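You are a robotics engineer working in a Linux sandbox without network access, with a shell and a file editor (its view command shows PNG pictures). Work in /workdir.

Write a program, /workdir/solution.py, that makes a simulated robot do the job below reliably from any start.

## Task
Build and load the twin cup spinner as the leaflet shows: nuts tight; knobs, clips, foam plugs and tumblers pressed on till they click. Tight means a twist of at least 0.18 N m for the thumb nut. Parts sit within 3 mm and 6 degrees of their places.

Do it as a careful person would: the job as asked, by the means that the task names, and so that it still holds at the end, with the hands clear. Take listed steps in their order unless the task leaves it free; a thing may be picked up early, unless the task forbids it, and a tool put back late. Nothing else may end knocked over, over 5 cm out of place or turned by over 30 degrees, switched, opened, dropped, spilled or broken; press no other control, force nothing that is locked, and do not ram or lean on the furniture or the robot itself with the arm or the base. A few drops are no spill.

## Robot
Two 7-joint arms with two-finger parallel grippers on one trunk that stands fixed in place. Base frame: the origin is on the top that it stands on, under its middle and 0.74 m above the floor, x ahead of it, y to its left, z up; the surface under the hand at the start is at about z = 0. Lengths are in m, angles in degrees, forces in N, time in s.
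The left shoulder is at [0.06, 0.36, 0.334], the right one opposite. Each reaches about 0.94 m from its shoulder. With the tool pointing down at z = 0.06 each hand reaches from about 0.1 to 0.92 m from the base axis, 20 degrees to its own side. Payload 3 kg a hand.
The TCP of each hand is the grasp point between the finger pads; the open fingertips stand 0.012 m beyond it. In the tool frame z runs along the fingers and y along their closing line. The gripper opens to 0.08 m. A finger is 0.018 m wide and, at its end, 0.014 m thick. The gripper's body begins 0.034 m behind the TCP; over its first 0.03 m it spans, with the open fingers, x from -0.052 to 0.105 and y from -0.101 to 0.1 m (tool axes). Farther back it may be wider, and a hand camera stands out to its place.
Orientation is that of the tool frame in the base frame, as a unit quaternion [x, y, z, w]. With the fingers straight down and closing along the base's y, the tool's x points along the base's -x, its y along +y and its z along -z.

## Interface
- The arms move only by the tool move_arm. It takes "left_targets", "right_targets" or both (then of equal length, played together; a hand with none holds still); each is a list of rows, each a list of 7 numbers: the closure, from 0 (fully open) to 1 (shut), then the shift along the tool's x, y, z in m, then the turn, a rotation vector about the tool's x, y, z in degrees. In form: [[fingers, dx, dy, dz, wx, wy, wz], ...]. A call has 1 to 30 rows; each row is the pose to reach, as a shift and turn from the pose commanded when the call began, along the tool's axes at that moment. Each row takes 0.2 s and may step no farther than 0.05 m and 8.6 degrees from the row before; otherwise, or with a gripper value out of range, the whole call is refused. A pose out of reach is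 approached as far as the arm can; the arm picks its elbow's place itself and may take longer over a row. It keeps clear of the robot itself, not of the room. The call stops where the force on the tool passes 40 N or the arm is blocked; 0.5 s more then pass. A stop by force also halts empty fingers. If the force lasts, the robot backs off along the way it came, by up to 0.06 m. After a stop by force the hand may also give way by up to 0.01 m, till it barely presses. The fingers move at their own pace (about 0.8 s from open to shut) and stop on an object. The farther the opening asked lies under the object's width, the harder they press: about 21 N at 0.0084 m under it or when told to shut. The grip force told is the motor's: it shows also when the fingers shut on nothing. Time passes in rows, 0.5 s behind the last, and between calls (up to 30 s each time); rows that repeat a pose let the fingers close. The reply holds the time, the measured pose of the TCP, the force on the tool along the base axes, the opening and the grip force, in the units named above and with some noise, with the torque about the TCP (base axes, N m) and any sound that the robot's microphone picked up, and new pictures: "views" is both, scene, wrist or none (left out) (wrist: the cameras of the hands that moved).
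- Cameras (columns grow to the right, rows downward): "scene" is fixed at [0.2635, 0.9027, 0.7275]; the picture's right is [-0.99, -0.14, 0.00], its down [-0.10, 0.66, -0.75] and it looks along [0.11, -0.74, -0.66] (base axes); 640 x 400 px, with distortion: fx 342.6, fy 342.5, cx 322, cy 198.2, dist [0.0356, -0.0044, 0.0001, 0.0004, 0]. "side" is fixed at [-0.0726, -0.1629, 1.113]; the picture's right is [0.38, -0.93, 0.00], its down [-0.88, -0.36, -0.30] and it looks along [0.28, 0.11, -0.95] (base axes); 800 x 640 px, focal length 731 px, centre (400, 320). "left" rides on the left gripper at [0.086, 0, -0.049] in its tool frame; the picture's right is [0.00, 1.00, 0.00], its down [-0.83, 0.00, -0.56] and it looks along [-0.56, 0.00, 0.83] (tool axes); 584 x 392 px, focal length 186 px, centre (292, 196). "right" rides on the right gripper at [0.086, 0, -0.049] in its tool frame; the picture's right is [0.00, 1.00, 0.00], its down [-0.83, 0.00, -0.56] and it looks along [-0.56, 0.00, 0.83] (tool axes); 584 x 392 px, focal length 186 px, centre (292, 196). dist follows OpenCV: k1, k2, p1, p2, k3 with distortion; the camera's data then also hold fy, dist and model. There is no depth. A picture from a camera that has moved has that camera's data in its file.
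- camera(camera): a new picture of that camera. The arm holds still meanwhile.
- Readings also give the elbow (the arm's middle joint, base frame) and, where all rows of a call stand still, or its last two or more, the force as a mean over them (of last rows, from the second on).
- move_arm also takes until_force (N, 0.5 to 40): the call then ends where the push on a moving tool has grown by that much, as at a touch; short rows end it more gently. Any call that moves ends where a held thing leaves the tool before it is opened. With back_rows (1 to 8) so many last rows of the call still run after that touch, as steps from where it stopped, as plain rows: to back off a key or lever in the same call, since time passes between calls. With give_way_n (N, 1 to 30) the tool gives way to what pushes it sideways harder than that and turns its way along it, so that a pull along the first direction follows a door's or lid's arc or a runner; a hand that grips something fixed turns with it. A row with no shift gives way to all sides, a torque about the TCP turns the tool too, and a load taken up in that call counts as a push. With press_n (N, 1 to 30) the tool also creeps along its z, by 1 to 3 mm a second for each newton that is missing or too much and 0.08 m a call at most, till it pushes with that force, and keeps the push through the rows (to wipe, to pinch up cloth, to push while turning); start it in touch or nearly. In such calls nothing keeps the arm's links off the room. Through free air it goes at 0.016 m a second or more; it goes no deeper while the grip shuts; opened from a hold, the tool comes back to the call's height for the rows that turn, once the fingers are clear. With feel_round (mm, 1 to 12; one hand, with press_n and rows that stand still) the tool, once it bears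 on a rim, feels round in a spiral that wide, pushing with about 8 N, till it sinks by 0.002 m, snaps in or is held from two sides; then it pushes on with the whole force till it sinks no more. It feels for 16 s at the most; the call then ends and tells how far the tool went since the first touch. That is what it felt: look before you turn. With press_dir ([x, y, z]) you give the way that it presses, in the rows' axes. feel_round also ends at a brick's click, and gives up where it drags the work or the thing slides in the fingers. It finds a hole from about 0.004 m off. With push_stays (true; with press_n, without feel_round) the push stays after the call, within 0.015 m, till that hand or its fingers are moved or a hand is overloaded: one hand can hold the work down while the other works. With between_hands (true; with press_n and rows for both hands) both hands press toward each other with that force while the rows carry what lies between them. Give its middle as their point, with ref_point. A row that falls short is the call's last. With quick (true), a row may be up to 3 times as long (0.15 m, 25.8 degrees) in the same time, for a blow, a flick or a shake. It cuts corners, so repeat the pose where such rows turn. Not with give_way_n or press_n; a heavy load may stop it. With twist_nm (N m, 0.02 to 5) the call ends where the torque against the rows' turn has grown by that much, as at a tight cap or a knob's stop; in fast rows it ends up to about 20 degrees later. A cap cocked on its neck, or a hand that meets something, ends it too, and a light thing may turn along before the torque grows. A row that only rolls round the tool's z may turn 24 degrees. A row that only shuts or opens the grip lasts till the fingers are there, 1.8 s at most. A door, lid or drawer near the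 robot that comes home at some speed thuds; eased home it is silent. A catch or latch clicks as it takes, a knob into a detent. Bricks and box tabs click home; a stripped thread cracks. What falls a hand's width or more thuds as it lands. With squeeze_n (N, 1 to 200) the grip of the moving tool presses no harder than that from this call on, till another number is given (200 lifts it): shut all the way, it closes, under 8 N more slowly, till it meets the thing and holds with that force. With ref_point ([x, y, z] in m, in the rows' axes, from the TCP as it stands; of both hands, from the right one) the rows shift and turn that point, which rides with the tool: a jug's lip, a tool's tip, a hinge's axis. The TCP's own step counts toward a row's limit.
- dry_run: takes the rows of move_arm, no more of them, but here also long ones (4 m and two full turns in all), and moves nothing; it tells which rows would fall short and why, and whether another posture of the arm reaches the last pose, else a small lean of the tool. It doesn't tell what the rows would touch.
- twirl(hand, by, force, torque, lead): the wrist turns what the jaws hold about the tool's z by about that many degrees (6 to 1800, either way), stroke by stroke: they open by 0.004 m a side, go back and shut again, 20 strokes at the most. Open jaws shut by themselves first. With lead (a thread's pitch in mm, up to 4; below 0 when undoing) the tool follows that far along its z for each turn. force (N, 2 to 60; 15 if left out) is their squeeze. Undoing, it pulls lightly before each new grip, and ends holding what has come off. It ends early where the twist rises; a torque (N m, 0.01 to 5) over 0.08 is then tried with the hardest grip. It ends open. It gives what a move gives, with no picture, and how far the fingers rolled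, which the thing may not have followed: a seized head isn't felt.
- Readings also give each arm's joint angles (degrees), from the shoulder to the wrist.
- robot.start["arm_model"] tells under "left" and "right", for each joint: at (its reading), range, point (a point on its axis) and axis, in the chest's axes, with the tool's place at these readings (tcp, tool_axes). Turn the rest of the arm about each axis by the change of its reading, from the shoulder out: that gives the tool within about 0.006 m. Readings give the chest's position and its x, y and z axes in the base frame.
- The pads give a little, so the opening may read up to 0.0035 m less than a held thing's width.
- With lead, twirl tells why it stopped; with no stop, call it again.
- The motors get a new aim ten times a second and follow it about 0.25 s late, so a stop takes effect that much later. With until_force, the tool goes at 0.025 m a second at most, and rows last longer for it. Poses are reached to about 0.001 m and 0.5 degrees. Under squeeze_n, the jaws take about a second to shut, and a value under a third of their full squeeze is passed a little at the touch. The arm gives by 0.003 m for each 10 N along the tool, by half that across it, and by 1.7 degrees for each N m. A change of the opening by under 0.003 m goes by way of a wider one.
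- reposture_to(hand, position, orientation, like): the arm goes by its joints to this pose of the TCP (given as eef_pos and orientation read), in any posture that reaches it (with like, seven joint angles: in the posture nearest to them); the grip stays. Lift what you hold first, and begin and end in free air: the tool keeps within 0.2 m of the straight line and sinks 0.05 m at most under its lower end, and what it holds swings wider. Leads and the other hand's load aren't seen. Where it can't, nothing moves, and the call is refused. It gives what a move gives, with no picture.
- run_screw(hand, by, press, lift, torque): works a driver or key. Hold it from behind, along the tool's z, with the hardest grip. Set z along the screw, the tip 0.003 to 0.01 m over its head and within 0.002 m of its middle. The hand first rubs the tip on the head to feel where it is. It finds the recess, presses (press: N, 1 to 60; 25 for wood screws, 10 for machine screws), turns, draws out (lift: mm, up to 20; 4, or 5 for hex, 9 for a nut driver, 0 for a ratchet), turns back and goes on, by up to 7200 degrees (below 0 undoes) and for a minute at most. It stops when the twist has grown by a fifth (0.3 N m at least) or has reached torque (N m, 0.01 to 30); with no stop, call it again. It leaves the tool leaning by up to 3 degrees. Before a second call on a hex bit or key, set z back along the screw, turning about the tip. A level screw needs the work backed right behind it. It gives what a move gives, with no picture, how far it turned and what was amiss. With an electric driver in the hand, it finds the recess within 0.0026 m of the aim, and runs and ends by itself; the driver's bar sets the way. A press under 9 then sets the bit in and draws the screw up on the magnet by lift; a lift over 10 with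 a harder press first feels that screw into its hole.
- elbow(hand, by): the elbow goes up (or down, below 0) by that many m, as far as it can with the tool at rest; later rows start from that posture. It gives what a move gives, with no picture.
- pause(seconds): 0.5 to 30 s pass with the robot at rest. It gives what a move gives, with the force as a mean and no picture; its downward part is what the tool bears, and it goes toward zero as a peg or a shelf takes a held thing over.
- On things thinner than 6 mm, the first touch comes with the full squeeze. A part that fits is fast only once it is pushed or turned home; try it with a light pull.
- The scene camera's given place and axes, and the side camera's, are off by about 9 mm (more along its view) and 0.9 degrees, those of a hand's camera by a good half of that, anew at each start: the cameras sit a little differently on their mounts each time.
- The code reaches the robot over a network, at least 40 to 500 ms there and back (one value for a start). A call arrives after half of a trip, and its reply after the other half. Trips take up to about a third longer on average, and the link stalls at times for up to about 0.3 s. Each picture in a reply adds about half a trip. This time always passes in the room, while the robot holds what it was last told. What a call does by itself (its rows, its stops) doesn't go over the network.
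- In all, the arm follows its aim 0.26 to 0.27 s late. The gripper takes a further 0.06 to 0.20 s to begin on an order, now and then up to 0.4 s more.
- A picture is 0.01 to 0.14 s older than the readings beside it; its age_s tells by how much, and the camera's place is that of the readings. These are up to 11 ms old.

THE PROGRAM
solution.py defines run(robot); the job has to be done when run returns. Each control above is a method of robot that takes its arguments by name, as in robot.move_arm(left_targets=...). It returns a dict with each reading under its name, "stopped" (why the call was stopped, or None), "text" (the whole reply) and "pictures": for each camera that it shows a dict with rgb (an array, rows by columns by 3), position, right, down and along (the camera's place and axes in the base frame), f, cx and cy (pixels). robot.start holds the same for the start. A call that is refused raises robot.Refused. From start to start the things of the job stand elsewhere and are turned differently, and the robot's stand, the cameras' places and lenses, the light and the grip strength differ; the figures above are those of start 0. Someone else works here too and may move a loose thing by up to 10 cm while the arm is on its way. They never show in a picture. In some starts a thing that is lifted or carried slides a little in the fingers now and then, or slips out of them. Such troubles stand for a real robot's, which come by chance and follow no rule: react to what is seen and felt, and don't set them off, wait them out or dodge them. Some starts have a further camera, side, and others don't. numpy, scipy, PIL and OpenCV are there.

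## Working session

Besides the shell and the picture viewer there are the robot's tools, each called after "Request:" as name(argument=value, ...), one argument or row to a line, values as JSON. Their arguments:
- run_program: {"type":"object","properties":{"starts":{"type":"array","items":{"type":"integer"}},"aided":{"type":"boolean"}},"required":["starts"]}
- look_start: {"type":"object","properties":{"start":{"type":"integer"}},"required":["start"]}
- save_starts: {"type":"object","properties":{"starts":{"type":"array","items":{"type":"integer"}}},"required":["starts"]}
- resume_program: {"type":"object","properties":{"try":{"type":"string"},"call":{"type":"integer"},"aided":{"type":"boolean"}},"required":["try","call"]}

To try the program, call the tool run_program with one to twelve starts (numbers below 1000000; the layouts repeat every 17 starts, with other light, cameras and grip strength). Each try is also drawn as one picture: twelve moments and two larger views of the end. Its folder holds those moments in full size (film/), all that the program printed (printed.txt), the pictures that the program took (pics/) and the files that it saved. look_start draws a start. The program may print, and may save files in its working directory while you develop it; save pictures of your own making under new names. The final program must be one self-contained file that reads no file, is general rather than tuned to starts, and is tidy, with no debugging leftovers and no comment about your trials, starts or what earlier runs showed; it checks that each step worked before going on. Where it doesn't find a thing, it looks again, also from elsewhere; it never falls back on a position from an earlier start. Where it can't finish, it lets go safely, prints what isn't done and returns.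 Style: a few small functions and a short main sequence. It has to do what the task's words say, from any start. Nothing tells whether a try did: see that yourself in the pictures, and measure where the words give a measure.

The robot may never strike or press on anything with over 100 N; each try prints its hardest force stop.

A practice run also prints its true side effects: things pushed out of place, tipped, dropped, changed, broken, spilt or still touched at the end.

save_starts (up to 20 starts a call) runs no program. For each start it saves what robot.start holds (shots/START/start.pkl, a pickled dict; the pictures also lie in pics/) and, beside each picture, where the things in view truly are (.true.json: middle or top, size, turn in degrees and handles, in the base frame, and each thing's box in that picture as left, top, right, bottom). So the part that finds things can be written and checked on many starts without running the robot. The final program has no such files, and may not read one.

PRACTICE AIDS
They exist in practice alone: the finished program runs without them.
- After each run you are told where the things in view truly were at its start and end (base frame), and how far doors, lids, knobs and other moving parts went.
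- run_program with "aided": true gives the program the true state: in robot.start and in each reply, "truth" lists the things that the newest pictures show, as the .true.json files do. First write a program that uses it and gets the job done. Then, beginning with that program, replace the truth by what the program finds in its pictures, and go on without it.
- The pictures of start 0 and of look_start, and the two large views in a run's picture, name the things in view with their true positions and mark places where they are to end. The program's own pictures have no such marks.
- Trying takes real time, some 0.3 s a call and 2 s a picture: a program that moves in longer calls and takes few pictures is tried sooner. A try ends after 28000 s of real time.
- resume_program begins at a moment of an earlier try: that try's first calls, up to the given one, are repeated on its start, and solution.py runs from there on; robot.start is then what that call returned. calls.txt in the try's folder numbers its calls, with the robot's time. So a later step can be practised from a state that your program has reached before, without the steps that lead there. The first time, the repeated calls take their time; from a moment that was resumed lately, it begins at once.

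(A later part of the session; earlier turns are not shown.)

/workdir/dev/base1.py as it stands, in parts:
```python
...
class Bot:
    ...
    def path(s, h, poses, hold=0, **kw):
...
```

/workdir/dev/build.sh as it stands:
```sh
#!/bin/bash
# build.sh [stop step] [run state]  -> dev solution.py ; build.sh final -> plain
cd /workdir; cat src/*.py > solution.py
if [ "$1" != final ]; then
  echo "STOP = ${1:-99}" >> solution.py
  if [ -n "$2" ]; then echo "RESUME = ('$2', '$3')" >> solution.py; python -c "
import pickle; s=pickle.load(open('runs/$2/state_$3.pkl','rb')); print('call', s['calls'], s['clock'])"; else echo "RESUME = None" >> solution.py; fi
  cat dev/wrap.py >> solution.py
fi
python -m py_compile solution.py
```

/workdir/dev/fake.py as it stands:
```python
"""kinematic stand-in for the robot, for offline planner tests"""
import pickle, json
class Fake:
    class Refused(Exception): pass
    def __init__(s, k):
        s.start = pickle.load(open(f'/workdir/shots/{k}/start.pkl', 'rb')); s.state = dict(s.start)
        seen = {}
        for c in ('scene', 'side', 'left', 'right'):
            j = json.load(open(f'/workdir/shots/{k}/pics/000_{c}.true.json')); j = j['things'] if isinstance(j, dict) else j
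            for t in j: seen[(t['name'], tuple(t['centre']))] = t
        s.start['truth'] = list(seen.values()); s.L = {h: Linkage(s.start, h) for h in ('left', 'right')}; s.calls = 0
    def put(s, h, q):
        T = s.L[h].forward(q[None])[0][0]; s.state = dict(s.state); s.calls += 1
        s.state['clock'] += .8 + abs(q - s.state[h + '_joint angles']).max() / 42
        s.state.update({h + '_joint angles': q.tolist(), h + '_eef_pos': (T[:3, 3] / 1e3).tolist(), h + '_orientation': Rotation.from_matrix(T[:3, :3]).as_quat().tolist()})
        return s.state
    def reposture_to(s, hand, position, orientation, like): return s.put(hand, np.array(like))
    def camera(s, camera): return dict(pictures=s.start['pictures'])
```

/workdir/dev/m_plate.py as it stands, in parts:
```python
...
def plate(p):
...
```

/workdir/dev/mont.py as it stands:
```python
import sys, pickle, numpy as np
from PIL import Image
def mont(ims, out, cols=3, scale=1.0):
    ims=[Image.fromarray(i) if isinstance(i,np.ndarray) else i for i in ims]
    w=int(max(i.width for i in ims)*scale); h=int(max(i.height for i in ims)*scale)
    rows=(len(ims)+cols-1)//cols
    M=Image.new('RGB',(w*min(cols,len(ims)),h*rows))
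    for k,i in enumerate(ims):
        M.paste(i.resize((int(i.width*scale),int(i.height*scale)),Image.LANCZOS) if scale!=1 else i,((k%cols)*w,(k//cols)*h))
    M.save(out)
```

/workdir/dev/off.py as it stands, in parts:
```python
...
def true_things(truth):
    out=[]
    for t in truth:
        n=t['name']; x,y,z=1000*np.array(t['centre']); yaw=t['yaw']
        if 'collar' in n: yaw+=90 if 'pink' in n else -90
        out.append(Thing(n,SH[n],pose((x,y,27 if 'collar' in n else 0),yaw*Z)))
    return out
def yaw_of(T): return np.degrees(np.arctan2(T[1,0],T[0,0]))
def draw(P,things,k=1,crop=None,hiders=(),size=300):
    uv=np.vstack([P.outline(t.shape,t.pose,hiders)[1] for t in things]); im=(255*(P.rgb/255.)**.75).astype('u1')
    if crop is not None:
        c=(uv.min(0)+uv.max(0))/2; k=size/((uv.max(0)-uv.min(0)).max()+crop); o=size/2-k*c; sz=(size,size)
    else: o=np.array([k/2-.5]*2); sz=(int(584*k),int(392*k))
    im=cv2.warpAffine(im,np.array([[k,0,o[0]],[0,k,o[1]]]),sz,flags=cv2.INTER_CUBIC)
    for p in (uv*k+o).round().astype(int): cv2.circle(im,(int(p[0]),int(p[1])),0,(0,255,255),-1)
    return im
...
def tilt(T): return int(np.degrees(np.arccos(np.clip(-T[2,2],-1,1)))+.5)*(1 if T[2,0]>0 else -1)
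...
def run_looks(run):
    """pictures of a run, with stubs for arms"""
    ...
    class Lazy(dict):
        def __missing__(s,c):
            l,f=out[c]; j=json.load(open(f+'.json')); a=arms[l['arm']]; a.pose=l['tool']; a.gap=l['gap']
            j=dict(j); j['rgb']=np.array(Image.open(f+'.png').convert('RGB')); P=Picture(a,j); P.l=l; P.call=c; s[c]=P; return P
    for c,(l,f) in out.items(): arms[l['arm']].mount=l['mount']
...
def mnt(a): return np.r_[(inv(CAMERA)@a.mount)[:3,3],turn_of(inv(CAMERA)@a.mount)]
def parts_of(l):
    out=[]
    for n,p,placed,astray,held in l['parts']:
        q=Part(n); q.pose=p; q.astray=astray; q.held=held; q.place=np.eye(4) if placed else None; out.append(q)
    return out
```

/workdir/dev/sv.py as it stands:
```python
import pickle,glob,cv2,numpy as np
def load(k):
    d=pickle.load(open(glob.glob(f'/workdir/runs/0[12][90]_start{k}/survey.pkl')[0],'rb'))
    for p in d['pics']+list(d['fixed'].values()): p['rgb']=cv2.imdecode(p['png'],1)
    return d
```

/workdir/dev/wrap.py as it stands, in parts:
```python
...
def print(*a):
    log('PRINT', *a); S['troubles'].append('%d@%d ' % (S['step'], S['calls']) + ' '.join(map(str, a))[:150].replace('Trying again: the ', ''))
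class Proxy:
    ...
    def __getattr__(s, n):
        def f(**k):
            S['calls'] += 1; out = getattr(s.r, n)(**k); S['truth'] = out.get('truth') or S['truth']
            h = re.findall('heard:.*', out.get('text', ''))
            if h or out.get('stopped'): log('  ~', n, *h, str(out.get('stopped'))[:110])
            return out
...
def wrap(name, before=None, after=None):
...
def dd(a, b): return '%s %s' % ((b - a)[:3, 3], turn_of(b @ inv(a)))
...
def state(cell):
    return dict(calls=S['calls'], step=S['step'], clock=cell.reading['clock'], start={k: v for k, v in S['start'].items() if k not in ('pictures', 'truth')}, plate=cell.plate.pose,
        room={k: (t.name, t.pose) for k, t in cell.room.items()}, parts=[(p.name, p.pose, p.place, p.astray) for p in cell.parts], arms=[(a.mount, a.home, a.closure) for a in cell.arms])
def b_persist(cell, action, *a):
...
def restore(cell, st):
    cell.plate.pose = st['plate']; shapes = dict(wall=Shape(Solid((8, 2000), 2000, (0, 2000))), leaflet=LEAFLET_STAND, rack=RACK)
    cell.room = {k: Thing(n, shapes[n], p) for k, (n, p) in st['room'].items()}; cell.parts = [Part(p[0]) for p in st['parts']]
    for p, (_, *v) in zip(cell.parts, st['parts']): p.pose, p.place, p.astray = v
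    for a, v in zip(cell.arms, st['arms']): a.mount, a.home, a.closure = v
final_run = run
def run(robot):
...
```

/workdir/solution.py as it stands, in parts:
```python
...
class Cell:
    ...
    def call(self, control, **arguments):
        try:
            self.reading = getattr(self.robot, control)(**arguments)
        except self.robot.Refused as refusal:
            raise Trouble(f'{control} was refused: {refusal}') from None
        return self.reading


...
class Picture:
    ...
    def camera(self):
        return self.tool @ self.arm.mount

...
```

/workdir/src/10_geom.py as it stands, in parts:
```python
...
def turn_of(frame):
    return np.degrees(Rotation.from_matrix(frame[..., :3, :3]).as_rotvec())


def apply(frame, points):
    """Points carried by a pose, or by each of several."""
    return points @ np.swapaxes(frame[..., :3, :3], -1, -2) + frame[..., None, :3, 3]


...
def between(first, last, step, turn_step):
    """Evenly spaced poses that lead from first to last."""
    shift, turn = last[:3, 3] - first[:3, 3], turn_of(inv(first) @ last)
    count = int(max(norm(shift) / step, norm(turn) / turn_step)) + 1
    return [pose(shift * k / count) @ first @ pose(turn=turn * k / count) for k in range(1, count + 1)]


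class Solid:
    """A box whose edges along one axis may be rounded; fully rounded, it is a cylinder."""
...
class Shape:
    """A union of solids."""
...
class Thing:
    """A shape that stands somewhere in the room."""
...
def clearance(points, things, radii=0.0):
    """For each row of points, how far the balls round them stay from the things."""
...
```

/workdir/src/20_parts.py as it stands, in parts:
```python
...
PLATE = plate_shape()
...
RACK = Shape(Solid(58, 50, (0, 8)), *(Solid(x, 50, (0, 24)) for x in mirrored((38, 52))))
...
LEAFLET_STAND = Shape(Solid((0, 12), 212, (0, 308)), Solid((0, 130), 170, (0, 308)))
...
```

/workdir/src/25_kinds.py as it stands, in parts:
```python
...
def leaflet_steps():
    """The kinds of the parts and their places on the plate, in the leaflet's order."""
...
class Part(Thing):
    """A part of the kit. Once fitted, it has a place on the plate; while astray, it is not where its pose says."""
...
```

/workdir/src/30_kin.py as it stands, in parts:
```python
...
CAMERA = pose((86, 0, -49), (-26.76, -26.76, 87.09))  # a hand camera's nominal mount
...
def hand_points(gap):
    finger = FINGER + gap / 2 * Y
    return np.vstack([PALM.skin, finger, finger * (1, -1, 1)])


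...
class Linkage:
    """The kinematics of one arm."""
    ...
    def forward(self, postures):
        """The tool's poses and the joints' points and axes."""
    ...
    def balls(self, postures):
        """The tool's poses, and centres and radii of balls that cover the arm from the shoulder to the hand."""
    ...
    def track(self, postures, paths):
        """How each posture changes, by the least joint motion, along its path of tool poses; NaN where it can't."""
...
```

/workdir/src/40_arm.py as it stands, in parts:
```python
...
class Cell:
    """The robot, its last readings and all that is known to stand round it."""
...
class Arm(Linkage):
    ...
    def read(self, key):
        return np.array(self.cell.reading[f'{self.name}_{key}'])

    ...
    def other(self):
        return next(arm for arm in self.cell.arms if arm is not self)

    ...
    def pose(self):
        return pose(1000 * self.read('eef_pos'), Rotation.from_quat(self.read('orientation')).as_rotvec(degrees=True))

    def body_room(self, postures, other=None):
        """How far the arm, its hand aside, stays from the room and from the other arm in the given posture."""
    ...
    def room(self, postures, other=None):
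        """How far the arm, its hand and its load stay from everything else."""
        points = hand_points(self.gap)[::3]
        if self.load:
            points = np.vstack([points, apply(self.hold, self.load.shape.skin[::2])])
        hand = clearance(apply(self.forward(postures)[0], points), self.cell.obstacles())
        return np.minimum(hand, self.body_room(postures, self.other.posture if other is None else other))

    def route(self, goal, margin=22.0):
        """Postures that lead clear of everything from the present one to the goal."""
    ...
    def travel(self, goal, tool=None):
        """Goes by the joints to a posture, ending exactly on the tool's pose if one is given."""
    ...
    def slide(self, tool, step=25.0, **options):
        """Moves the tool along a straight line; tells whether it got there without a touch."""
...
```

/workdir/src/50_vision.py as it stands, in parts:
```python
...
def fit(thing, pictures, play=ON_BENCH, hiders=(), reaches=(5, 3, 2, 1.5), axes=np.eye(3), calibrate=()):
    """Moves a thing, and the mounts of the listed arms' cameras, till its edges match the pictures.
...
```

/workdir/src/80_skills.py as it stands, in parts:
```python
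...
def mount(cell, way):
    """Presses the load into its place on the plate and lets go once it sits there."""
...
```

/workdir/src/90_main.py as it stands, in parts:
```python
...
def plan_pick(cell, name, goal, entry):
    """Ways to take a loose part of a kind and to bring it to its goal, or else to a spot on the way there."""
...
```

```bash
cd /workdir; cat > /tmp/c1.py <<'EOF'
exec(open('/workdir/dev/off.py').read())
P,arms,L=run_looks('022_start20')
R=arms['right']; m0=R.mount.copy(); print('run',mnt(R))
def cal(cs,plate,play=(8,8,1,0,0,4),hid=()):
    R.mount=m0; t=Thing('p',PLATE,plate)
    f=fit(t,[P[c] for c in cs],play,hiders=hid,reaches=(5,3,2,1.5,1.5,1.5),calibrate=[R]); print(cs,'%.2f'%f,t.pose[:3,3],yaw_of(t.pose).round(2),mnt(R))
    for c in cs:
        u=Thing('p',PLATE,t.pose); f=fit(u,[P[c]],(4,4,0,0,0,2),hid,(3,2.5,1.5)); print('     ',c,'%.2f'%f,(u.pose-t.pose)[:3,3])
p=L[55]['plate']
cal([24,27,29],p); cal([24,27,29,55],p); cal([24,27,29,55,57],p); cal([24,27,29,55,57],p,(8,8,0,0,0,4)); q=p.copy(); q[2,3]=0;  cal([24,27,29,55,57],q,(8,8,0,0,0,4)); cal([24,27,29],q,(8,8,0,0,0,4))
p=L[134]['plate']; p[2,3]=0; hid=[t for t in parts_of(L[134]) if t.place is not None]
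cal([134,136,138],p,(8,8,0,0,0,4),hid)
EOF
OMP_NUM_THREADS=1 python /tmp/c1.py
```

```text
run [-3.2   0.6  -7.98  0.01  0.   -0.48]
[24, 27, 29] 0.83 [ 371.31 -202.29    0.14] -98.11 [-3.08  0.55 -9.04 -0.1  -0.   -0.46]
      24 0.85 [-0.02 -0.09  0.  ]
      27 0.82 [-0.   -0.01  0.  ]
      29 0.84 [0.   0.54 0.  ]
[24, 27, 29, 55] 0.82 [ 371.27 -202.44   -0.81] -98.02 [-3.02  0.41 -8.04 -0.04 -0.02 -0.55]
      24 0.85 [-0.01  0.04  0.  ]
      27 0.82 [-0.01  0.    0.  ]
      29 0.84 [0.15 1.02 0.  ]
      55 0.76 [ 0.   -0.03  0.  ]
[24, 27, 29, 55, 57] 0.80 [ 371.3  -202.42   -0.37] -98.05 [-3.29  0.21 -8.3  -0.09  0.01 -0.5 ]
      24 0.84 [-0.01  0.06  0.  ]
      27 0.82 [-0.03  0.    0.  ]
      29 0.83 [0.07 0.79 0.  ]
      55 0.76 [ 0.08 -0.27  0.  ]
      57 0.69 [0.15 0.19 0.  ]
[24, 27, 29, 55, 57] 0.80 [ 371.28 -202.48   -0.89] -98.05 [-3.2  -0.16 -7.86 -0.12 -0.01 -0.53]
      24 0.84 [-0.04  0.1   0.  ]
      27 0.82 [-0.   -0.01  0.  ]
      29 0.83 [0.18 1.   0.  ]
      55 0.75 [ 0.16 -0.2   0.  ]
      57 0.70 [0.14 0.23 0.  ]
[24, 27, 29, 55, 57] 0.80 [ 371.3  -202.39    0.  ] -98.03 [-3.32  0.47 -8.61 -0.08  0.03 -0.5 ]
      24 0.84 [0.02 0.05 0.  ]
      27 0.82 [-0.03  0.01  0.  ]
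      29 0.83 [0.01 0.65 0.  ]
      55 0.76 [ 0.03 -0.31  0.  ]
      57 0.68 [0.16 0.17 0.  ]
[24, 27, 29] 0.83 [ 371.3 -202.3    0. ] -98.09 [-3.14  0.52 -8.9  -0.09  0.01 -0.47]
      24 0.85 [-0.02 -0.09  0.  ]
      27 0.82 [ 0.   -0.01  0.  ]
      29 0.84 [0.01 0.58 0.  ]
[134, 136, 138] 0.66 [ 352.03 -203.      0.  ] -94.57 [-3.43  0.2  -7.91 -0.24  0.04 -0.41]
      134 0.81 [-0.02 -0.21  0.  ]
      136 0.59 [-0.03 -0.07  0.  ]
      138 0.53 [0.03 0.24 0.  ]
```

```bash
cd /workdir; cat > /tmp/c1.py <<'EOF'
exec(open('/workdir/dev/off.py').read())
P,arms,L=run_looks('022_start20')
T=true_things(Fake(3).start['truth'])
m=min([t for t in T if 'motor' in t.name],key=lambda t:norm(t.pose[:2,3]-(180,40))); print(m.pose[:3,3],yaw_of(m.pose), m.centre)
for t in Fake(3).start['truth']:
    if 'motor' in t['name']: print(t)
ims=[]
for c in (67,69,71):
    q=min([t for t in parts_of(L[c]) if t.name=='motor'],key=lambda t:norm(t.pose[:2,3]-(180,40))); print(q.pose[:3,3],yaw_of(q.pose))
    ims.append(draw(P[c],[m],crop=20,size=560))
b=[t for t in T if 'bridge' in t.name][0]
for c in (126,128,130): ims.append(draw(P[c],[b],crop=20,size=560))
mont(ims,'v/a.png',3)
EOF
OMP_NUM_THREADS=1 python /tmp/c1.py
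```

```text
[185.  54.   0.] -109.0 [185.  54.  48.]
{'name': 'spinner motor', 'centre': [0.185, 0.054, 0.048], 'size': [0.124, 0.048, 0.096], 'yaw': -109.0, 'tilt': 0, 'foot_top_z': [0.0, 0.096]}
{'name': 'spinner motor', 'centre': [0.329, 0.082, 0.048], 'size': [0.124, 0.048, 0.096], 'yaw': -91.0, 'tilt': 0, 'foot_top_z': [0.0, 0.096]}
[184.43  54.4    0.  ] -108.24208423748439
[184.13  54.25   0.  ] -108.58283791077966
[184.24  56.06   0.  ] -108.09435818389926
```

View /workdir/v/a.png

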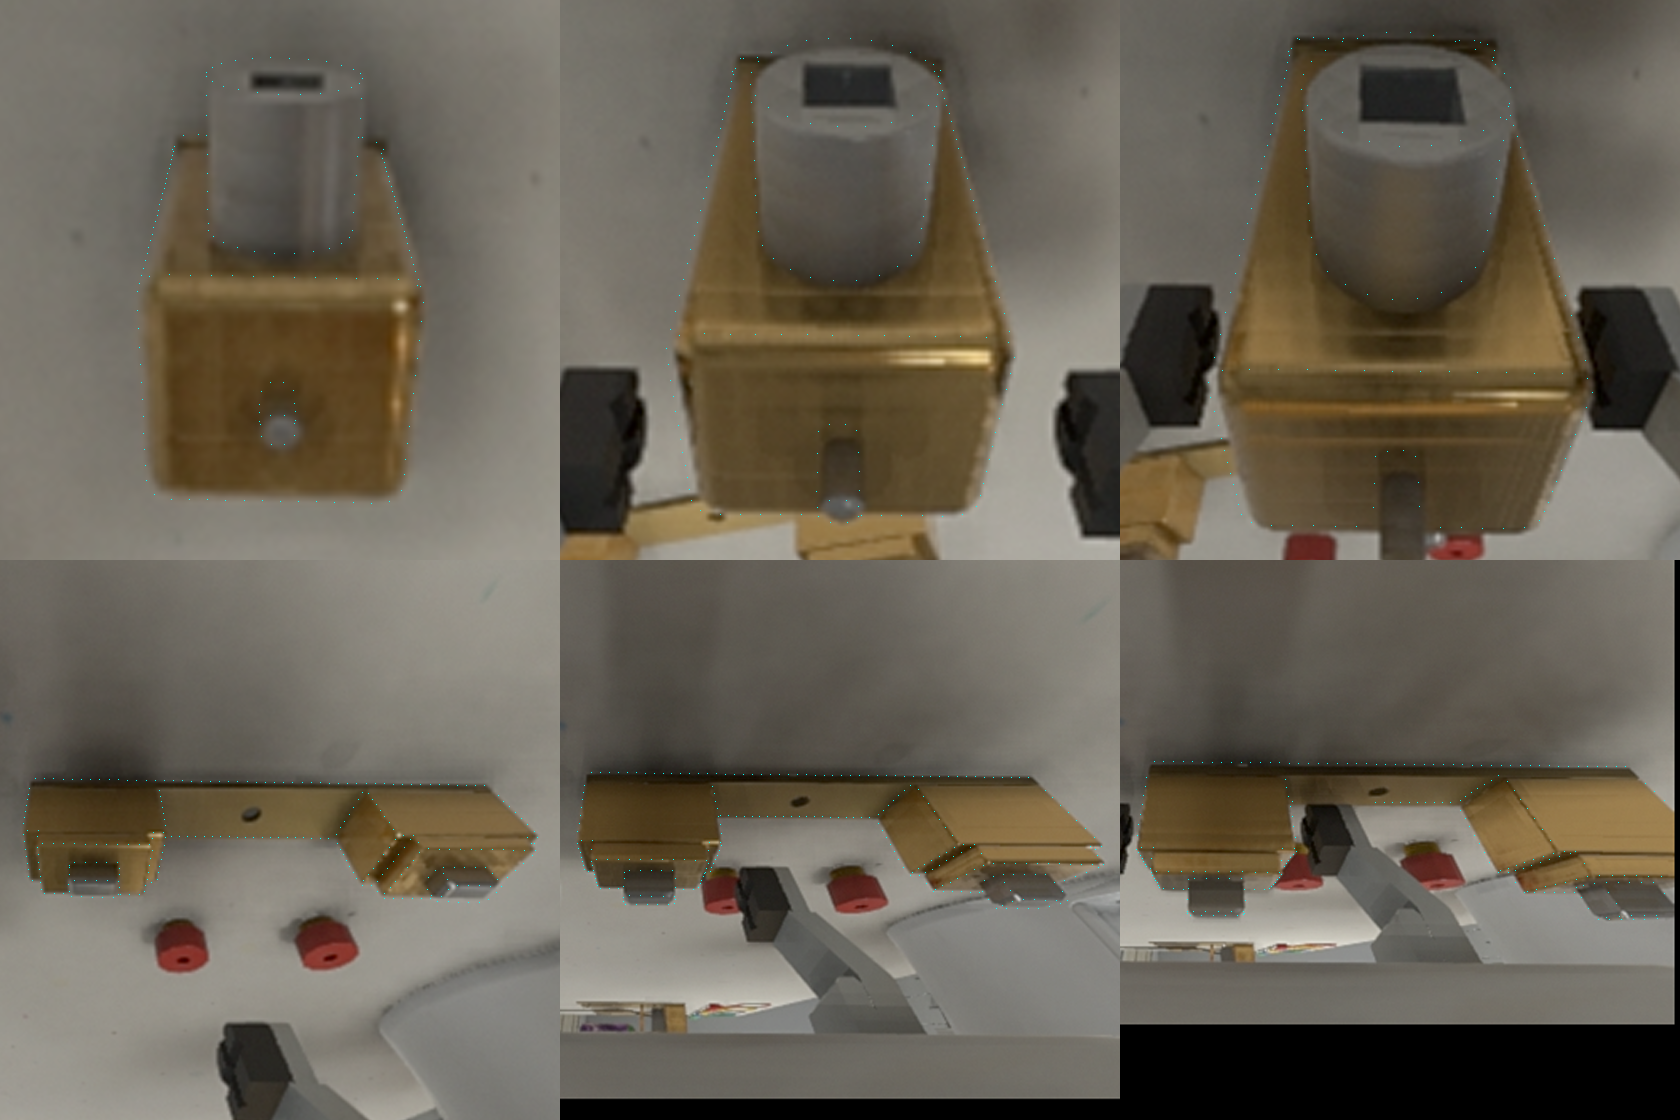

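```bash
cd /workdir; cat >> dev/off.py <<'EOF'
class R0:
    class Refused(Exception): pass
def state_cell(run,name,layout):
    st=pickle.load(open(f'/workdir/runs/{run}/state_{name}.pkl','rb')); r=Fake(layout); r.start={**r.start,**st['start']}; r.state=dict(r.start); r.L={h:Linkage(r.start,h) for h in('left','right')}
    cell=Cell(r); cell.plate.pose=st['plate']; shapes=dict(wall=Shape(Solid((8,2000),2000,(0,2000))),leaflet=LEAFLET_STAND,rack=RACK)
    cell.room={k:Thing(n,shapes[n],p) for k,(n,p) in st['room'].items()}; cell.parts=[Part(p[0]) for p in st['parts']]
    for p,(_,*v) in zip(cell.parts,st['parts']): p.pose,p.place,p.astray=v
    for a,v in zip(cell.arms,st['arms']): a.mount,a.home,a.closure=v[:3]; r.put(a.name,v[3] if len(v)>3 else a.home)
    cell.reading=r.state
    return cell
EOF
cat > /tmp/c2.py <<'EOF'
exec(open('/workdir/dev/off.py').read())
cell=state_cell('022_start18','01',1); P,arms,L=run_looks('022_start18'); l=L[max(L)]; print(l['arm'],l['q'])
cell.robot.put('right',l['q']); cell.reading=cell.robot.state
name,place=leaflet_steps()[0]
a,b,_=plan_pick(cell,name,cell.plate.pose@place,17*Z); arm=a.arm
print(arm.name,a.posture,a.path[0][:3,3],tilt(a.path[0]),a.path[0][:3,:3]); print([x.home for x in cell.arms])
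print(arm.route(a.posture)); S=np.linspace(arm.posture,a.posture,12)
print(arm.room(S)); print(arm.forward(S)[0][:,:3,3])
for t in cell.fixtures[1:]:
    T,B,r=arm.balls(S); print(t.name,clearance(B[:,4:],[t],r[4:]),clearance(apply(T,hand_points(64)),[t]))
print(arm.body_room(S,arm.other.home))
EOF
OMP_NUM_THREADS=1 python /tmp/c2.py; sed -n 80,90p runs/022_start18/calls.txt
```

```text
right [ 57.   15.1   0.  146.2   0.   18.6 -46.7]
right [ 52.93  42.61  20.4   89.2   -2.5   22.59 -24.  ] [321.45 385.99 197.  ] -30 [[ 0.01 -1.   -0.01]
 [-0.87 -0.02  0.5 ]
 [-0.5   0.   -0.87]]
[array([-75., -25.,   0., 115.,   0.,  85.,   0.]), array([  0., -25.,   0., 115.,   0.,  85.,   0.])]
[array([ 52.93,  42.61,  20.4 ,  89.2 ,  -2.5 ,  22.59, -24.  ])]
[40.   40.   40.   40.   40.   40.   40.   40.   40.   40.   33.77 23.85]
[[305.82  19.01  73.58]
 [313.24  56.99  79.85]
 [318.48  94.81  86.89]
 [321.78 132.19  94.8 ]
 [323.47 168.86 103.67]
 [323.88 204.58 113.58]
 [323.38 239.09 124.61]
 [322.36 272.17 136.8 ]
 [321.25 303.59 150.17]
 [320.45 333.16 164.71]
 [320.39 360.69 180.35]
 [321.48 385.98 196.99]]
mast [40. 40. 40. 40. 40. 40. 40. 40. 40. 40. 40. 40.] [40. 40. 40. 40. 40. 40. 40. 40. 40. 40. 40. 40.]
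mast [40. 40. 40. 40. 40. 40. 40. 40. 40. 40. 40. 40.] [40. 40. 40. 40. 40. 40. 40. 40. 40. 40. 40. 40.]
base [40. 40. 40. 40. 40. 40. 40. 40. 40. 40. 40. 40.] [40. 40. 40. 40. 40. 40. 40. 40. 40. 40. 40. 40.]
base [40. 40. 40. 40. 40. 40. 40. 40. 40. 40. 40. 40.] [40. 40. 40. 40. 40. 40. 40. 40. 40. 40. 40. 40.]
[40.   40.   40.   40.   40.   40.   40.   40.   40.   40.   33.77 23.85]
80 183.3 s move_arm
81 184.6 s move_arm
82 186.1 s move_arm
83 186.6 s camera
84 189.0 s move_arm
85 191.5 s move_arm
86 193.9 s move_arm
87 196.3 s move_arm
88 198.7 s move_arm
89 201.3 s move_arm
90 204.7 s reposture_to
```

```bash
cd /workdir; cat > /tmp/c1.py <<'EOF'
exec(open('/workdir/dev/off.py').read())
P,arms,L=run_looks('022_start20')
t=Thing('p',PLATE,L[55]['plate'].copy()); t.pose[2,3]=0
for a in arms.values(): a.mount=CAMERA
print(fit(t,[P[c] for c in (13,17,20,24,27,29)],(8,8,0,0,0,4),reaches=(10,7,5,3,2,1.5,1.5),calibrate=list(arms.values())),t.pose[:3,3],[mnt(a) for a in arms.values()])
for c in (75,77,79,102,104,106,134,136,138):
    hid=[q for q in parts_of(L[c]) if q.place is not None or q.held]
    for q in hid:
        if q.held: q.pose=P[c].tool@L[c]['hold']
    out=[]
    for play in ((4,4,0,0,0,2),(4,4,1,0,0,2)):
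        u=Thing('p',PLATE,pose((352,-203,0),-94.6*Z)); f=fit(u,[P[c]],play,hid,(4,2.5,1.5)); out+=['%.2f'%f,u.pose[:3,3],yaw_of(u.pose).round(2)]
    print(c,*out)
for cs,n,xy in (((67,69,71),'motor',(185,54)),((94,96,98),'motor',(329,82)),((126,128,130),'bridge',(300,200))):
  for c in cs:
    q=min([t for t in parts_of(L[cs[0]]) if t.name==n],key=lambda t:norm(t.pose[:2,3]-xy)); p0=q.pose; out=[]
    for play in ((8,8,0,0,0,8),(8,8,2,0,0,8)):
        q.pose=p0; f=fit(q,[P[c]],play,reaches=(8,5,3,2,1.5)); out+=['%.2f'%f,q.pose[:3,3],yaw_of(q.pose).round(2)]
    print(c,n,*out)
EOF
OMP_NUM_THREADS=1 python /tmp/c1.py
```

```text
0.8151508715151647 [ 371.12 -202.44    0.  ] [array([-4.49, -0.41, -0.39, -0.24,  0.01,  0.06]), array([-3.32,  0.75, -8.83, -0.04,  0.07, -0.57])]
75 0.83 [ 351.86 -204.44    0.  ] -94.49 0.85 [ 351.98 -204.48    0.45] -94.49
77 0.79 [ 351.97 -204.35    0.  ] -94.5 0.81 [ 352.23 -204.39    0.32] -94.48
79 0.76 [ 351.75 -204.02    0.  ] -94.47 0.79 [ 351.92 -204.02    0.28] -94.45
102 0.83 [ 351.19 -204.02    0.  ] -94.63 0.83 [ 351.4  -204.05   -0.35] -94.63
104 0.74 [ 352.07 -204.      0.  ] -94.66 0.78 [ 352.26 -204.03   -0.62] -94.59
106 0.65 [ 352.72 -204.04    0.  ] -94.26 0.71 [ 352.59 -204.26   -0.68] -94.47
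134 0.80 [ 351.8  -204.12    0.  ] -94.53 0.81 [ 351.85 -204.22    0.17] -94.52
136 0.67 [ 351.82 -203.39    0.  ] -94.35 0.72 [ 351.84 -203.75    0.48] -94.38
138 0.61 [ 351.8  -202.84    0.  ] -94.65 0.68 [ 351.71 -203.91    0.9 ] -94.34
67 motor 0.64 [184.09  54.26   0.  ] -108.6 0.67 [184.53  54.88  -1.84] -109.16
69 motor 0.61 [184.58  56.25   0.  ] -108.22 0.72 [185.05  56.97  -1.22] -108.3
71 motor 0.63 [184.73  56.44   0.  ] -108.18 0.65 [184.7   56.59  -0.32] -108.08
94 motor 0.54 [328.77  81.1    0.  ] -90.32 0.58 [328.84  82.54  -2.6 ] -90.3
96 motor 0.60 [328.95  82.56   0.  ] -90.2 0.64 [328.95  82.38  -0.67] -90.23
98 motor 0.62 [329.11  82.24   0.  ] -90.26 0.66 [329.14  82.33   0.38] -90.27
126 bridge 0.67 [276.87 191.33   0.  ] -90.34 0.68 [276.85 191.47  -0.27] -90.26
128 bridge 0.63 [276.86 191.47   0.  ] -90.25 0.65 [276.37 190.72   0.67] -90.51
130 bridge 0.47 [276.25 193.24   0.  ] -89.94 0.64 [276.7  191.89   0.85] -90.18
```

```bash
cd /workdir; sed -i 's/P=Picture(a,j); P.l=l;/P=Picture(a,j); P.j=j; P.l=l;/' dev/off.py; cat > /tmp/c1.py <<'EOF'
exec(open('/workdir/dev/off.py').read())
for run,cal,low in (('022_start20',(13,17,20,24,27,29),(55,57)),('022_start22',None,None),('022_start18',None,None)):
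  P,arms,L=run_looks(run); cs=list(L); 
  if cal is None: cal=cs[2:8]; low=[c for c in cs if L[c]['tool'][2,3]<90][:2]
  off={h:np.array([1000*np.array(P[c].j['position'])-(P[c].tool@CAMERA)[:3,3] for c in cs if L[c]['arm']==h]) for h in arms}
  print(run,{h:(o.mean(0),o.std(0)) for h,o in off.items()}, [L[c]['arm'][0] for c in cal+type(cal)(low)])
  for use in (0,1):
    if use:
        for c in cs: P[c].tool[:3,3]+=off[L[c]['arm']].mean(0)
    for pics in (cal,list(cal)+list(low)):
      t=Thing('p',PLATE,L[low[0]]['plate'].copy()); t.pose[2,3]=0
      for a in arms.values(): a.mount=CAMERA
      f=fit(t,[P[c] for c in pics],(8,8,0,0,0,4),reaches=(10,7,5,3,2,1.5,1.5),calibrate=list(arms.values())); print(' use',use,'%.3f'%f,t.pose[:3,3],*[mnt(a) for a in arms.values()])
      o=[]
      for c in list(cal)+list(low):
        u=Thing('p',PLATE,t.pose); f=fit(u,[P[c]],(4,4,2,0,0,2),(),(2.5,1.5,1.5)); o.append((u.pose-t.pose)[:3,3].round(1))
      print('      ',*o)
EOF
OMP_NUM_THREADS=1 python /tmp/c1.py
```

```text
022_start20 {'left': (array([-0.62, -0.35, -0.06]), array([0.23, 0.16, 0.19])), 'right': (array([0.04, 0.75, 0.8 ]), array([0.23, 0.18, 0.24]))} ['l', 'l', 'l', 'r', 'r', 'r', 'r', 'r']
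 use 0 0.815 [ 371.12 -202.44    0.  ] [-4.49 -0.41 -0.39 -0.24  0.01  0.06] [-3.32  0.75 -8.83 -0.04  0.07 -0.57]
       [-0.1 -0.2 -0.3] [-0.2 -0.3  0. ] [-0.2  0.1 -0.2] [0.2 0.1 0. ] [0.2 0.1 0. ] [ 0.1  0.8 -0.5] [ 0.2 -0.2  0.1] [0.2 0.1 0.5]
 use 0 0.801 [ 371.11 -202.53    0.  ] [-4.5  -0.35 -0.37 -0.23 -0.    0.09] [-2.94  0.47 -8.58 -0.08  0.   -0.57]
       [-0.  -0.1 -0.3] [-0.2 -0.2 -0. ] [-0.3  0.1 -0.2] [ 0.1  0.2 -0.3] [ 0.2  0.1 -0.3] [ 0.3  1.1 -0.8] [ 0.1 -0.1 -0.2] [0.  0.2 0.2]
 use 1 0.771 [ 370.76 -202.72    0.  ] [-4.94 -0.3  -0.43 -0.22  0.13 -0.11] [-4.09  0.82 -8.65  0.09  0.12 -0.74]
       [-0.3 -0.2 -0.3] [-0.3 -0.5 -0. ] [-0.3  0.1 -0.1] [0.3 0.2 0.4] [0.8 2.  0.2] [ 0.3  1.2 -0.6] [1.6 0.5 0.6] [ 1.1 -0.1  1. ]
 use 1 0.735 [ 370.77 -202.85    0.  ] [-5.13 -0.25 -0.37 -0.21  0.15 -0.13] [-2.44  1.   -7.14  0.05  0.09 -0.83]
       [-0.3 -0.2 -0.3] [-0.3 -0.2 -0.1] [-0.4  0.2 -0.2] [ 0.6  2.2 -0.6] [ 0.5  0.1 -0.5] [ 0.2  1.8 -0.2] [ 0.  -0.2 -0.4] [ 0.1  0.1 -0. ]
022_start22 {'left': (array([1.12, 0.08, 0.06]), array([0.12, 0.29, 0.03])), 'right': (array([-0.41, -0.75,  1.14]), array([0.19, 0.2 , 0.2 ]))} ['l', 'l', 'l', 'r', 'r', 'r', 'r', 'r']
 use 0 0.839 [ 348.15 -413.72    0.  ] [-4.42  3.95 -2.62 -0.01  0.19 -0.42] [ 0.68  2.49 -5.1   0.3   0.62  0.16]
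       [-0.1  0.4  0. ] [ 0.1 -0.4 -0.2] [-0.   0.   0.1] [-0.  -0.1  0.1] [-0.   0.1 -0. ] [ 0.2  0.2 -0.3] [-0.4  0.   0.2] [-0.3 -0.1  0.3]
 use 0 0.805 [ 348.18 -413.63    0.  ] [-4.56  4.   -2.53 -0.    0.2  -0.4 ] [ 0.78  2.1  -5.01  0.23  0.59  0.19]
       [-0.1  0.3 -0. ] [ 0.1 -0.6 -0.3] [-0.   0.   0.1] [-0.1 -0.1 -0.1] [ 0.  -0.1 -0.2] [ 0.2  0.2 -0.3] [-0.3  0.1  0. ] [-0.1 -0.2 -0. ]
 use 1 0.795 [ 348.25 -414.03    0.  ] [-2.99  3.32 -3.08  0.03 -0.06 -0.23] [ 2.1   2.7  -3.79  0.41  0.34  0.41]
       [ 0.1  0.1 -0.4] [0.2 0.9 0.2] [ 0.5 -0.5  0.3] [-0.5 -0.1 -0. ] [-0.4 -0.6 -0.1] [ 0.2  0.7 -0.5] [ 0.5 -0.   0.5] [ 0.6 -0.1  0.5]
 use 1 0.765 [ 348.21 -414.06    0.  ] [-3.13  3.06 -3.2   0.   -0.01 -0.34] [ 1.29  1.67 -3.78  0.23  0.5   0.27]
       [ 0.1  0.1 -0.3] [0.2 1.  0.2] [ 0.5 -0.6  0.4] [-0.5 -0.1 -0.2] [-0.5 -0.8 -0.2] [ 0.1  0.6 -0.3] [-0.  0.  0.] [0.4 0.  0.2]
022_start18 {'left': (array([ 0.68,  0.07, -0.15]), array([0.22, 0.18, 0.24])), 'right': (array([-0.21, -0.41,  0.73]), array([0.24, 0.26, 0.21]))} ['l', 'l', 'l', 'r', 'r', 'r', 'r', 'r']
 use 0 0.917 [288.49  80.9    0.  ] [ 2.76 -1.47  6.13 -0.16  0.21 -0.27] [ 4.3   0.31  5.12 -0.21 -0.1  -0.81]
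       [ 0.  -0.1 -0.2] [ 0.1 -0.3 -0.1] [-0.1 -0.   0.1] [-0.1  0.3 -0.4] [0.  0.1 0.2] [ 0.1 -0.1 -0.1] [-0.2  0.1  0.1] [0.1 0.6 0.3]
 use 0 0.887 [288.48  80.93   0.  ] [ 2.78 -1.47  6.11 -0.16  0.21 -0.26] [ 4.37  0.31  5.24 -0.19 -0.12 -0.81]
       [ 0.  -0.1 -0.2] [ 0.1 -0.3 -0.1] [-0.1 -0.   0.1] [-0.1  0.2 -0.5] [0.1 0.1 0.1] [ 0.1 -0.2 -0.3] [-0.2  0.1 -0. ] [0.1 0.6 0.2]
 use 1 0.877 [288.71  80.66   0.  ] [ 2.87 -0.99  6.11 -0.14  0.11  0.02] [ 4.48 -0.49  5.56 -0.29 -0.25 -0.56]
       [ 0.7 -0.  -0.1] [0.3 0.1 0. ] [-0.   0.1  0.1] [-0.5 -0.1 -0.3] [-0.3  0.   0.2] [ 0.1 -0.4  0. ] [-0.  -0.2  0.3] [0.1 0.7 0.4]
 use 1 0.855 [288.7   80.67   0.  ] [ 2.86 -0.96  6.1  -0.13  0.12  0.01] [ 4.57 -0.13  5.83 -0.2  -0.26 -0.57]
       [ 0.7 -0.  -0.1] [0.3 0.1 0. ] [-0.   0.1  0.1] [-0.5 -0.2 -0.5] [-0.3  0.   0. ] [ 0.1 -0.3 -0.4] [-0.1  0.  -0. ] [0.1 0.5 0.2]
```

```bash
cd /workdir; sed -i 's|  cat dev/wrap.py >> solution.py|  cat dev/wrap.py $EXTRA >> solution.py|' dev/build.sh; cat > /tmp/x1.py <<'EOF'
def install(cell, *a):
    arm = cell.arms[1]; q0 = arm.posture; builtins.print(q0, cell.arms[0].posture, arm.low, arm.high, list(cell.robot.camera(camera='right').keys()))
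    g = np.array([52.93, 42.61, 20.4, 89.2, -2.5, 22.59, -24.])
    def go(q):
        T = arm.forward(q[None])[0][0]
        try: cell.call('reposture_to', hand='right', position=(T[:3, 3] / 1000).tolist(), like=q.tolist(), orientation=Rotation.from_matrix(T[:3, :3]).as_quat().tolist()); return 'ok'
        except Trouble as t: return 'NO'
    mid = q0 + (0, -12, 0, -12, 0, 20, 0)
    builtins.print('direct', go(g))
    builtins.print('mid', go(mid), 'goal', go(g), arm.posture)
    for d in [(0,0,0,0,0,10,0), (0,0,0,0,0,0,40), (0,0,0,0,0,0,-40), (0,-8,0,0,0,0,0), (-8,0,0,0,0,0,0), (-16,0,0,0,0,0,0), (8,0,-20,0,0,0,0)]:
        go(mid); q = g + d; builtins.print(d, go(q), arm.room(q[None]).round(), end=' | ')
    go(mid); builtins.print('back', go(q0))
    for s in (.25, .5, .75): builtins.print(s, go(q0 + s * (g - q0)), end=' ')
    raise KeyboardInterrupt
EOF
EXTRA=/tmp/x1.py dev/build.sh 99 022_start18 01
```

```text
call 83 186.1
```

```bash
cd /workdir; python - <<'EOF'
s=open('dev/wrap.py').read()
s=s.replace("S['calls'] += 1; out = getattr(s.r, n)(**k);","out = getattr(s.r, n)(**k); S['calls'] += 1;")
s=s.replace("arms=[(a.mount, a.home, a.closure) for a in cell.arms]","arms=[(a.mount, a.home, a.closure, a.posture) for a in cell.arms]")
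s=s.replace("a.mount, a.home, a.closure = v\n","a.mount, a.home, a.closure = v[:3]\n")
open('dev/wrap.py','w').write(s)
EOF
EXTRA=/tmp/x1.py dev/build.sh 99 022_start18 01
```

```text
call 83 186.1
```

Request:
resume_program(
  try="022_start18",
  call=83,
)

```text
start 18: the program ran to its end; ended at 221 s after 23 calls; force stops 3, the hardest at 40 N; side effects: none; picture: runs/023_start18/film.png
truly, at the start (base frame, m): spinner base plate middle [0.288, 0.081, 0.01], turned -76.0 degrees; support bridge middle [0.31, 0.501, 0.021], turned -86.0 degrees; spinner motor middle [0.218, 0.377, 0.048], turned -62.0 degrees; bearing saddle middle [0.469, 0.437, 0.015], turned -106.0 degrees; drip tray middle [0.183, -0.233, 0.008], turned -109.0 degrees; pink collar arm middle [0.446, -0.23, 0.027], turned -178.0 degrees; spinner motor middle [0.321, 0.4, 0.048], turned -89.0 degrees; bearing saddle middle [0.485, 0.504, 0.015], turned -115.0 degrees; drip tray middle [0.325, -0.227, 0.008], turned -80.0 degrees; green collar arm middle [0.504, -0.228, 0.027], turned 2.0 degrees; speed knob middle [0.482, 0.2, 0.009], turned -110.0 degrees; keeper clip middle [0.483, 0.313, 0.027], turned -87.0 degrees; pink foam plug middle [0.247, -0.373, 0.064], turned -128.0 degrees; black skinny tumbler middle [0.333, -0.444, 0.065], turned -108.0 degrees; speed knob middle [0.4, 0.394, 0.009], turned -102.0 degrees; keeper clip middle [0.513, 0.379, 0.027], turned -129.0 degrees
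truly, at the end (base frame, m): spinner base plate middle [0.29, 0.079, 0.01], turned -76.0 degrees; support bridge middle [0.31, 0.501, 0.021], turned -86.0 degrees; spinner motor middle [0.218, 0.377, 0.048], turned -62.0 degrees; bearing saddle middle [0.469, 0.437, 0.015], turned -106.0 degrees; drip tray middle [0.183, -0.233, 0.008], turned -109.0 degrees; pink collar arm middle [0.446, -0.23, 0.027], turned -178.0 degrees; spinner motor middle [0.321, 0.4, 0.048], turned -89.0 degrees; bearing saddle middle [0.485, 0.504, 0.015], turned -115.0 degrees; drip tray middle [0.325, -0.227, 0.008], turned -80.0 degrees; green collar arm middle [0.504, -0.228, 0.027], turned 2.0 degrees; speed knob middle [0.482, 0.2, 0.009], turned -110.0 degrees; keeper clip middle [0.483, 0.313, 0.027], turned -87.0 degrees; pink foam plug middle [0.247, -0.373, 0.064], turned -128.0 degrees; black skinny tumbler middle [0.333, -0.444, 0.065], turned -108.0 degrees; speed knob middle [0.4, 0.394, 0.009], turned -102.0 degrees; keeper clip middle [0.513, 0.379, 0.027], turned -129.0 degrees
[ 57.1  15.2   0.  146.1   0.2  18.9 -46.7] [-72.5 -25.1  -1.9 115.   -0.6  84.9   0.8] [-164.  -99. -164.    6. -164.  -33. -209.] [164.  99. 164. 174. 164. 179. 119.] ['stopped', 'text', 'taken', 'pictures']
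direct NO
mid ok goal NO [ 55.6   3.2   1.5 134.    0.   39.1 -46.6]
(0, 0, 0, 0, 0, 10, 0) NO [23.] | (0, 0, 0, 0, 0, 0, 40) NO [23.] | (0, 0, 0, 0, 0, 0, -40) NO [23.] | (0, -8, 0, 0, 0, 0, 0) ok [17.] | (-8, 0, 0, 0, 0, 0, 0) ok [40.] | (-16, 0, 0, 0, 0, 0, 0) ok [40.] | (8, 0, -20, 0, 0, 0, 0) ok [40.] | back ok
0.25 ok 0.5 ok 0.75 ok step 1 cpu 1 MB 87 |
```

```bash
cd /workdir; cat > /tmp/x1.py <<'EOF'
def install(cell, *a):
    arm = cell.arms[1]; q0 = arm.posture
    g = np.array([52.93, 42.61, 20.4, 89.2, -2.5, 22.59, -24.]); T0 = arm.forward(g[None])[0][0]
    def go(q, T=None):
        T = arm.forward(q[None])[0][0] if T is None else T
        try: cell.call('reposture_to', hand='right', position=(T[:3, 3] / 1000).tolist(), like=q.tolist(), orientation=Rotation.from_matrix(T[:3, :3]).as_quat().tolist()); return 'ok'
        except Trouble as t: return 'NO'
    go(q0 + .75 * (g - q0))
    st = inv(arm.pose) @ np.array(between(arm.pose, T0, 15, 7)); rows = np.c_[np.zeros(len(st)), st[:, :3, 3] / 1000, turn_of(st)].tolist()
    builtins.print(cell.robot.dry_run(right_targets=rows)['text'][:400])
    try: arm.slide(T0); builtins.print('rows ok', arm.posture)
    except Trouble as t: builtins.print(t, dd(T0, arm.pose))
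    for d in [(10,0,0), (20,0,0), (40,0,0), (0,0,20), (0,0,40), (0,0,70), (-20,0,100), (0,-20,0), (0,-50,0), (0,30,0), (0,70,0)]:
        T = pose(d) @ T0; q = arm.track(g[None], T[None, None])[0, -1]; go(q0 + .75 * (g - q0)); builtins.print(d, go(q, T), arm.room(q[None]).round(), end=' | ')
    go(q0 + .75 * (g - q0)); L = cell.arms[0]
    for h in (-50, -25, 0):
        L.travel(np.array([h, -25, 0, 115, 0, 85, 0.])); builtins.print('left', h, go(g), arm.room(g[None]).round(), end=' | '); go(q0 + .75 * (g - q0))
    raise KeyboardInterrupt
EOF
EXTRA=/tmp/x1.py dev/build.sh 99 022_start18 01
```

```text
call 83 186.1
```

Request:
resume_program(
  try="022_start18",
  call=83,
)

```text
start 18: the program ran to its end; ended at 237 s after 35 calls; force stops 0; side effects: none; picture: runs/024_start18/film.png
truly, at the start (base frame, m): spinner base plate middle [0.288, 0.081, 0.01], turned -76.0 degrees; support bridge middle [0.31, 0.501, 0.021], turned -86.0 degrees; spinner motor middle [0.218, 0.377, 0.048], turned -62.0 degrees; bearing saddle middle [0.469, 0.437, 0.015], turned -106.0 degrees; drip tray middle [0.183, -0.233, 0.008], turned -109.0 degrees; pink collar arm middle [0.446, -0.23, 0.027], turned -178.0 degrees; spinner motor middle [0.321, 0.4, 0.048], turned -89.0 degrees; bearing saddle middle [0.485, 0.504, 0.015], turned -115.0 degrees; drip tray middle [0.325, -0.227, 0.008], turned -80.0 degrees; green collar arm middle [0.504, -0.228, 0.027], turned 2.0 degrees; speed knob middle [0.482, 0.2, 0.009], turned -110.0 degrees; keeper clip middle [0.483, 0.313, 0.027], turned -87.0 degrees; pink foam plug middle [0.247, -0.373, 0.064], turned -128.0 degrees; black skinny tumbler middle [0.333, -0.444, 0.065], turned -108.0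 degrees; speed knob middle [0.4, 0.394, 0.009], turned -102.0 degrees; keeper clip middle [0.513, 0.379, 0.027], turned -129.0 degrees
truly, at the end (base frame, m): spinner base plate middle [0.29, 0.079, 0.01], turned -76.0 degrees; support bridge middle [0.31, 0.501, 0.021], turned -86.0 degrees; spinner motor middle [0.218, 0.377, 0.048], turned -62.0 degrees; bearing saddle middle [0.469, 0.437, 0.015], turned -106.0 degrees; pink collar arm middle [0.446, -0.23, 0.027], turned -178.0 degrees; spinner motor middle [0.321, 0.4, 0.048], turned -89.0 degrees; bearing saddle middle [0.485, 0.504, 0.015], turned -115.0 degrees; drip tray middle [0.325, -0.227, 0.008], turned -80.0 degrees; green collar arm middle [0.504, -0.228, 0.027], turned 2.0 degrees; speed knob middle [0.482, 0.2, 0.009], turned -110.0 degrees; keeper clip middle [0.483, 0.313, 0.027], turned -87.0 degrees; pink foam plug middle [0.247, -0.373, 0.064], turned -128.0 degrees; black skinny tumbler middle [0.333, -0.444, 0.065], turned -108.0 degrees; speed knob middle [0.4, 0.394, 0.009], turned -102.0 degrees; keeper clip middle [0.513, 0.379, 0.027], turned -129.0 degrees; green foam plug middle [0.381, -0.363, 0.064], turned -90.0 degrees
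every row is in reach
rows ok [ 47.9  44.1  26.4  88.8 -10.6  23.4 -19.3]
(10, 0, 0) ok [28.] | (20, 0, 0) ok [35.] | (40, 0, 0) ok [40.] | (0, 0, 20) NO [21.] | (0, 0, 40) ok [15.] | (0, 0, 70) ok [12.] | (-20, 0, 100) NO [-3.] | (0, -20, 0) ok [30.] | (0, -50, 0) ok [36.] | (0, 30, 0) NO [6.] | (0, 70, 0) NO [-11.] | left -50 NO [18.] | left -25 ok [29.] | left 0 ok [40.] | step 1 cpu 1 MB 87 |
```

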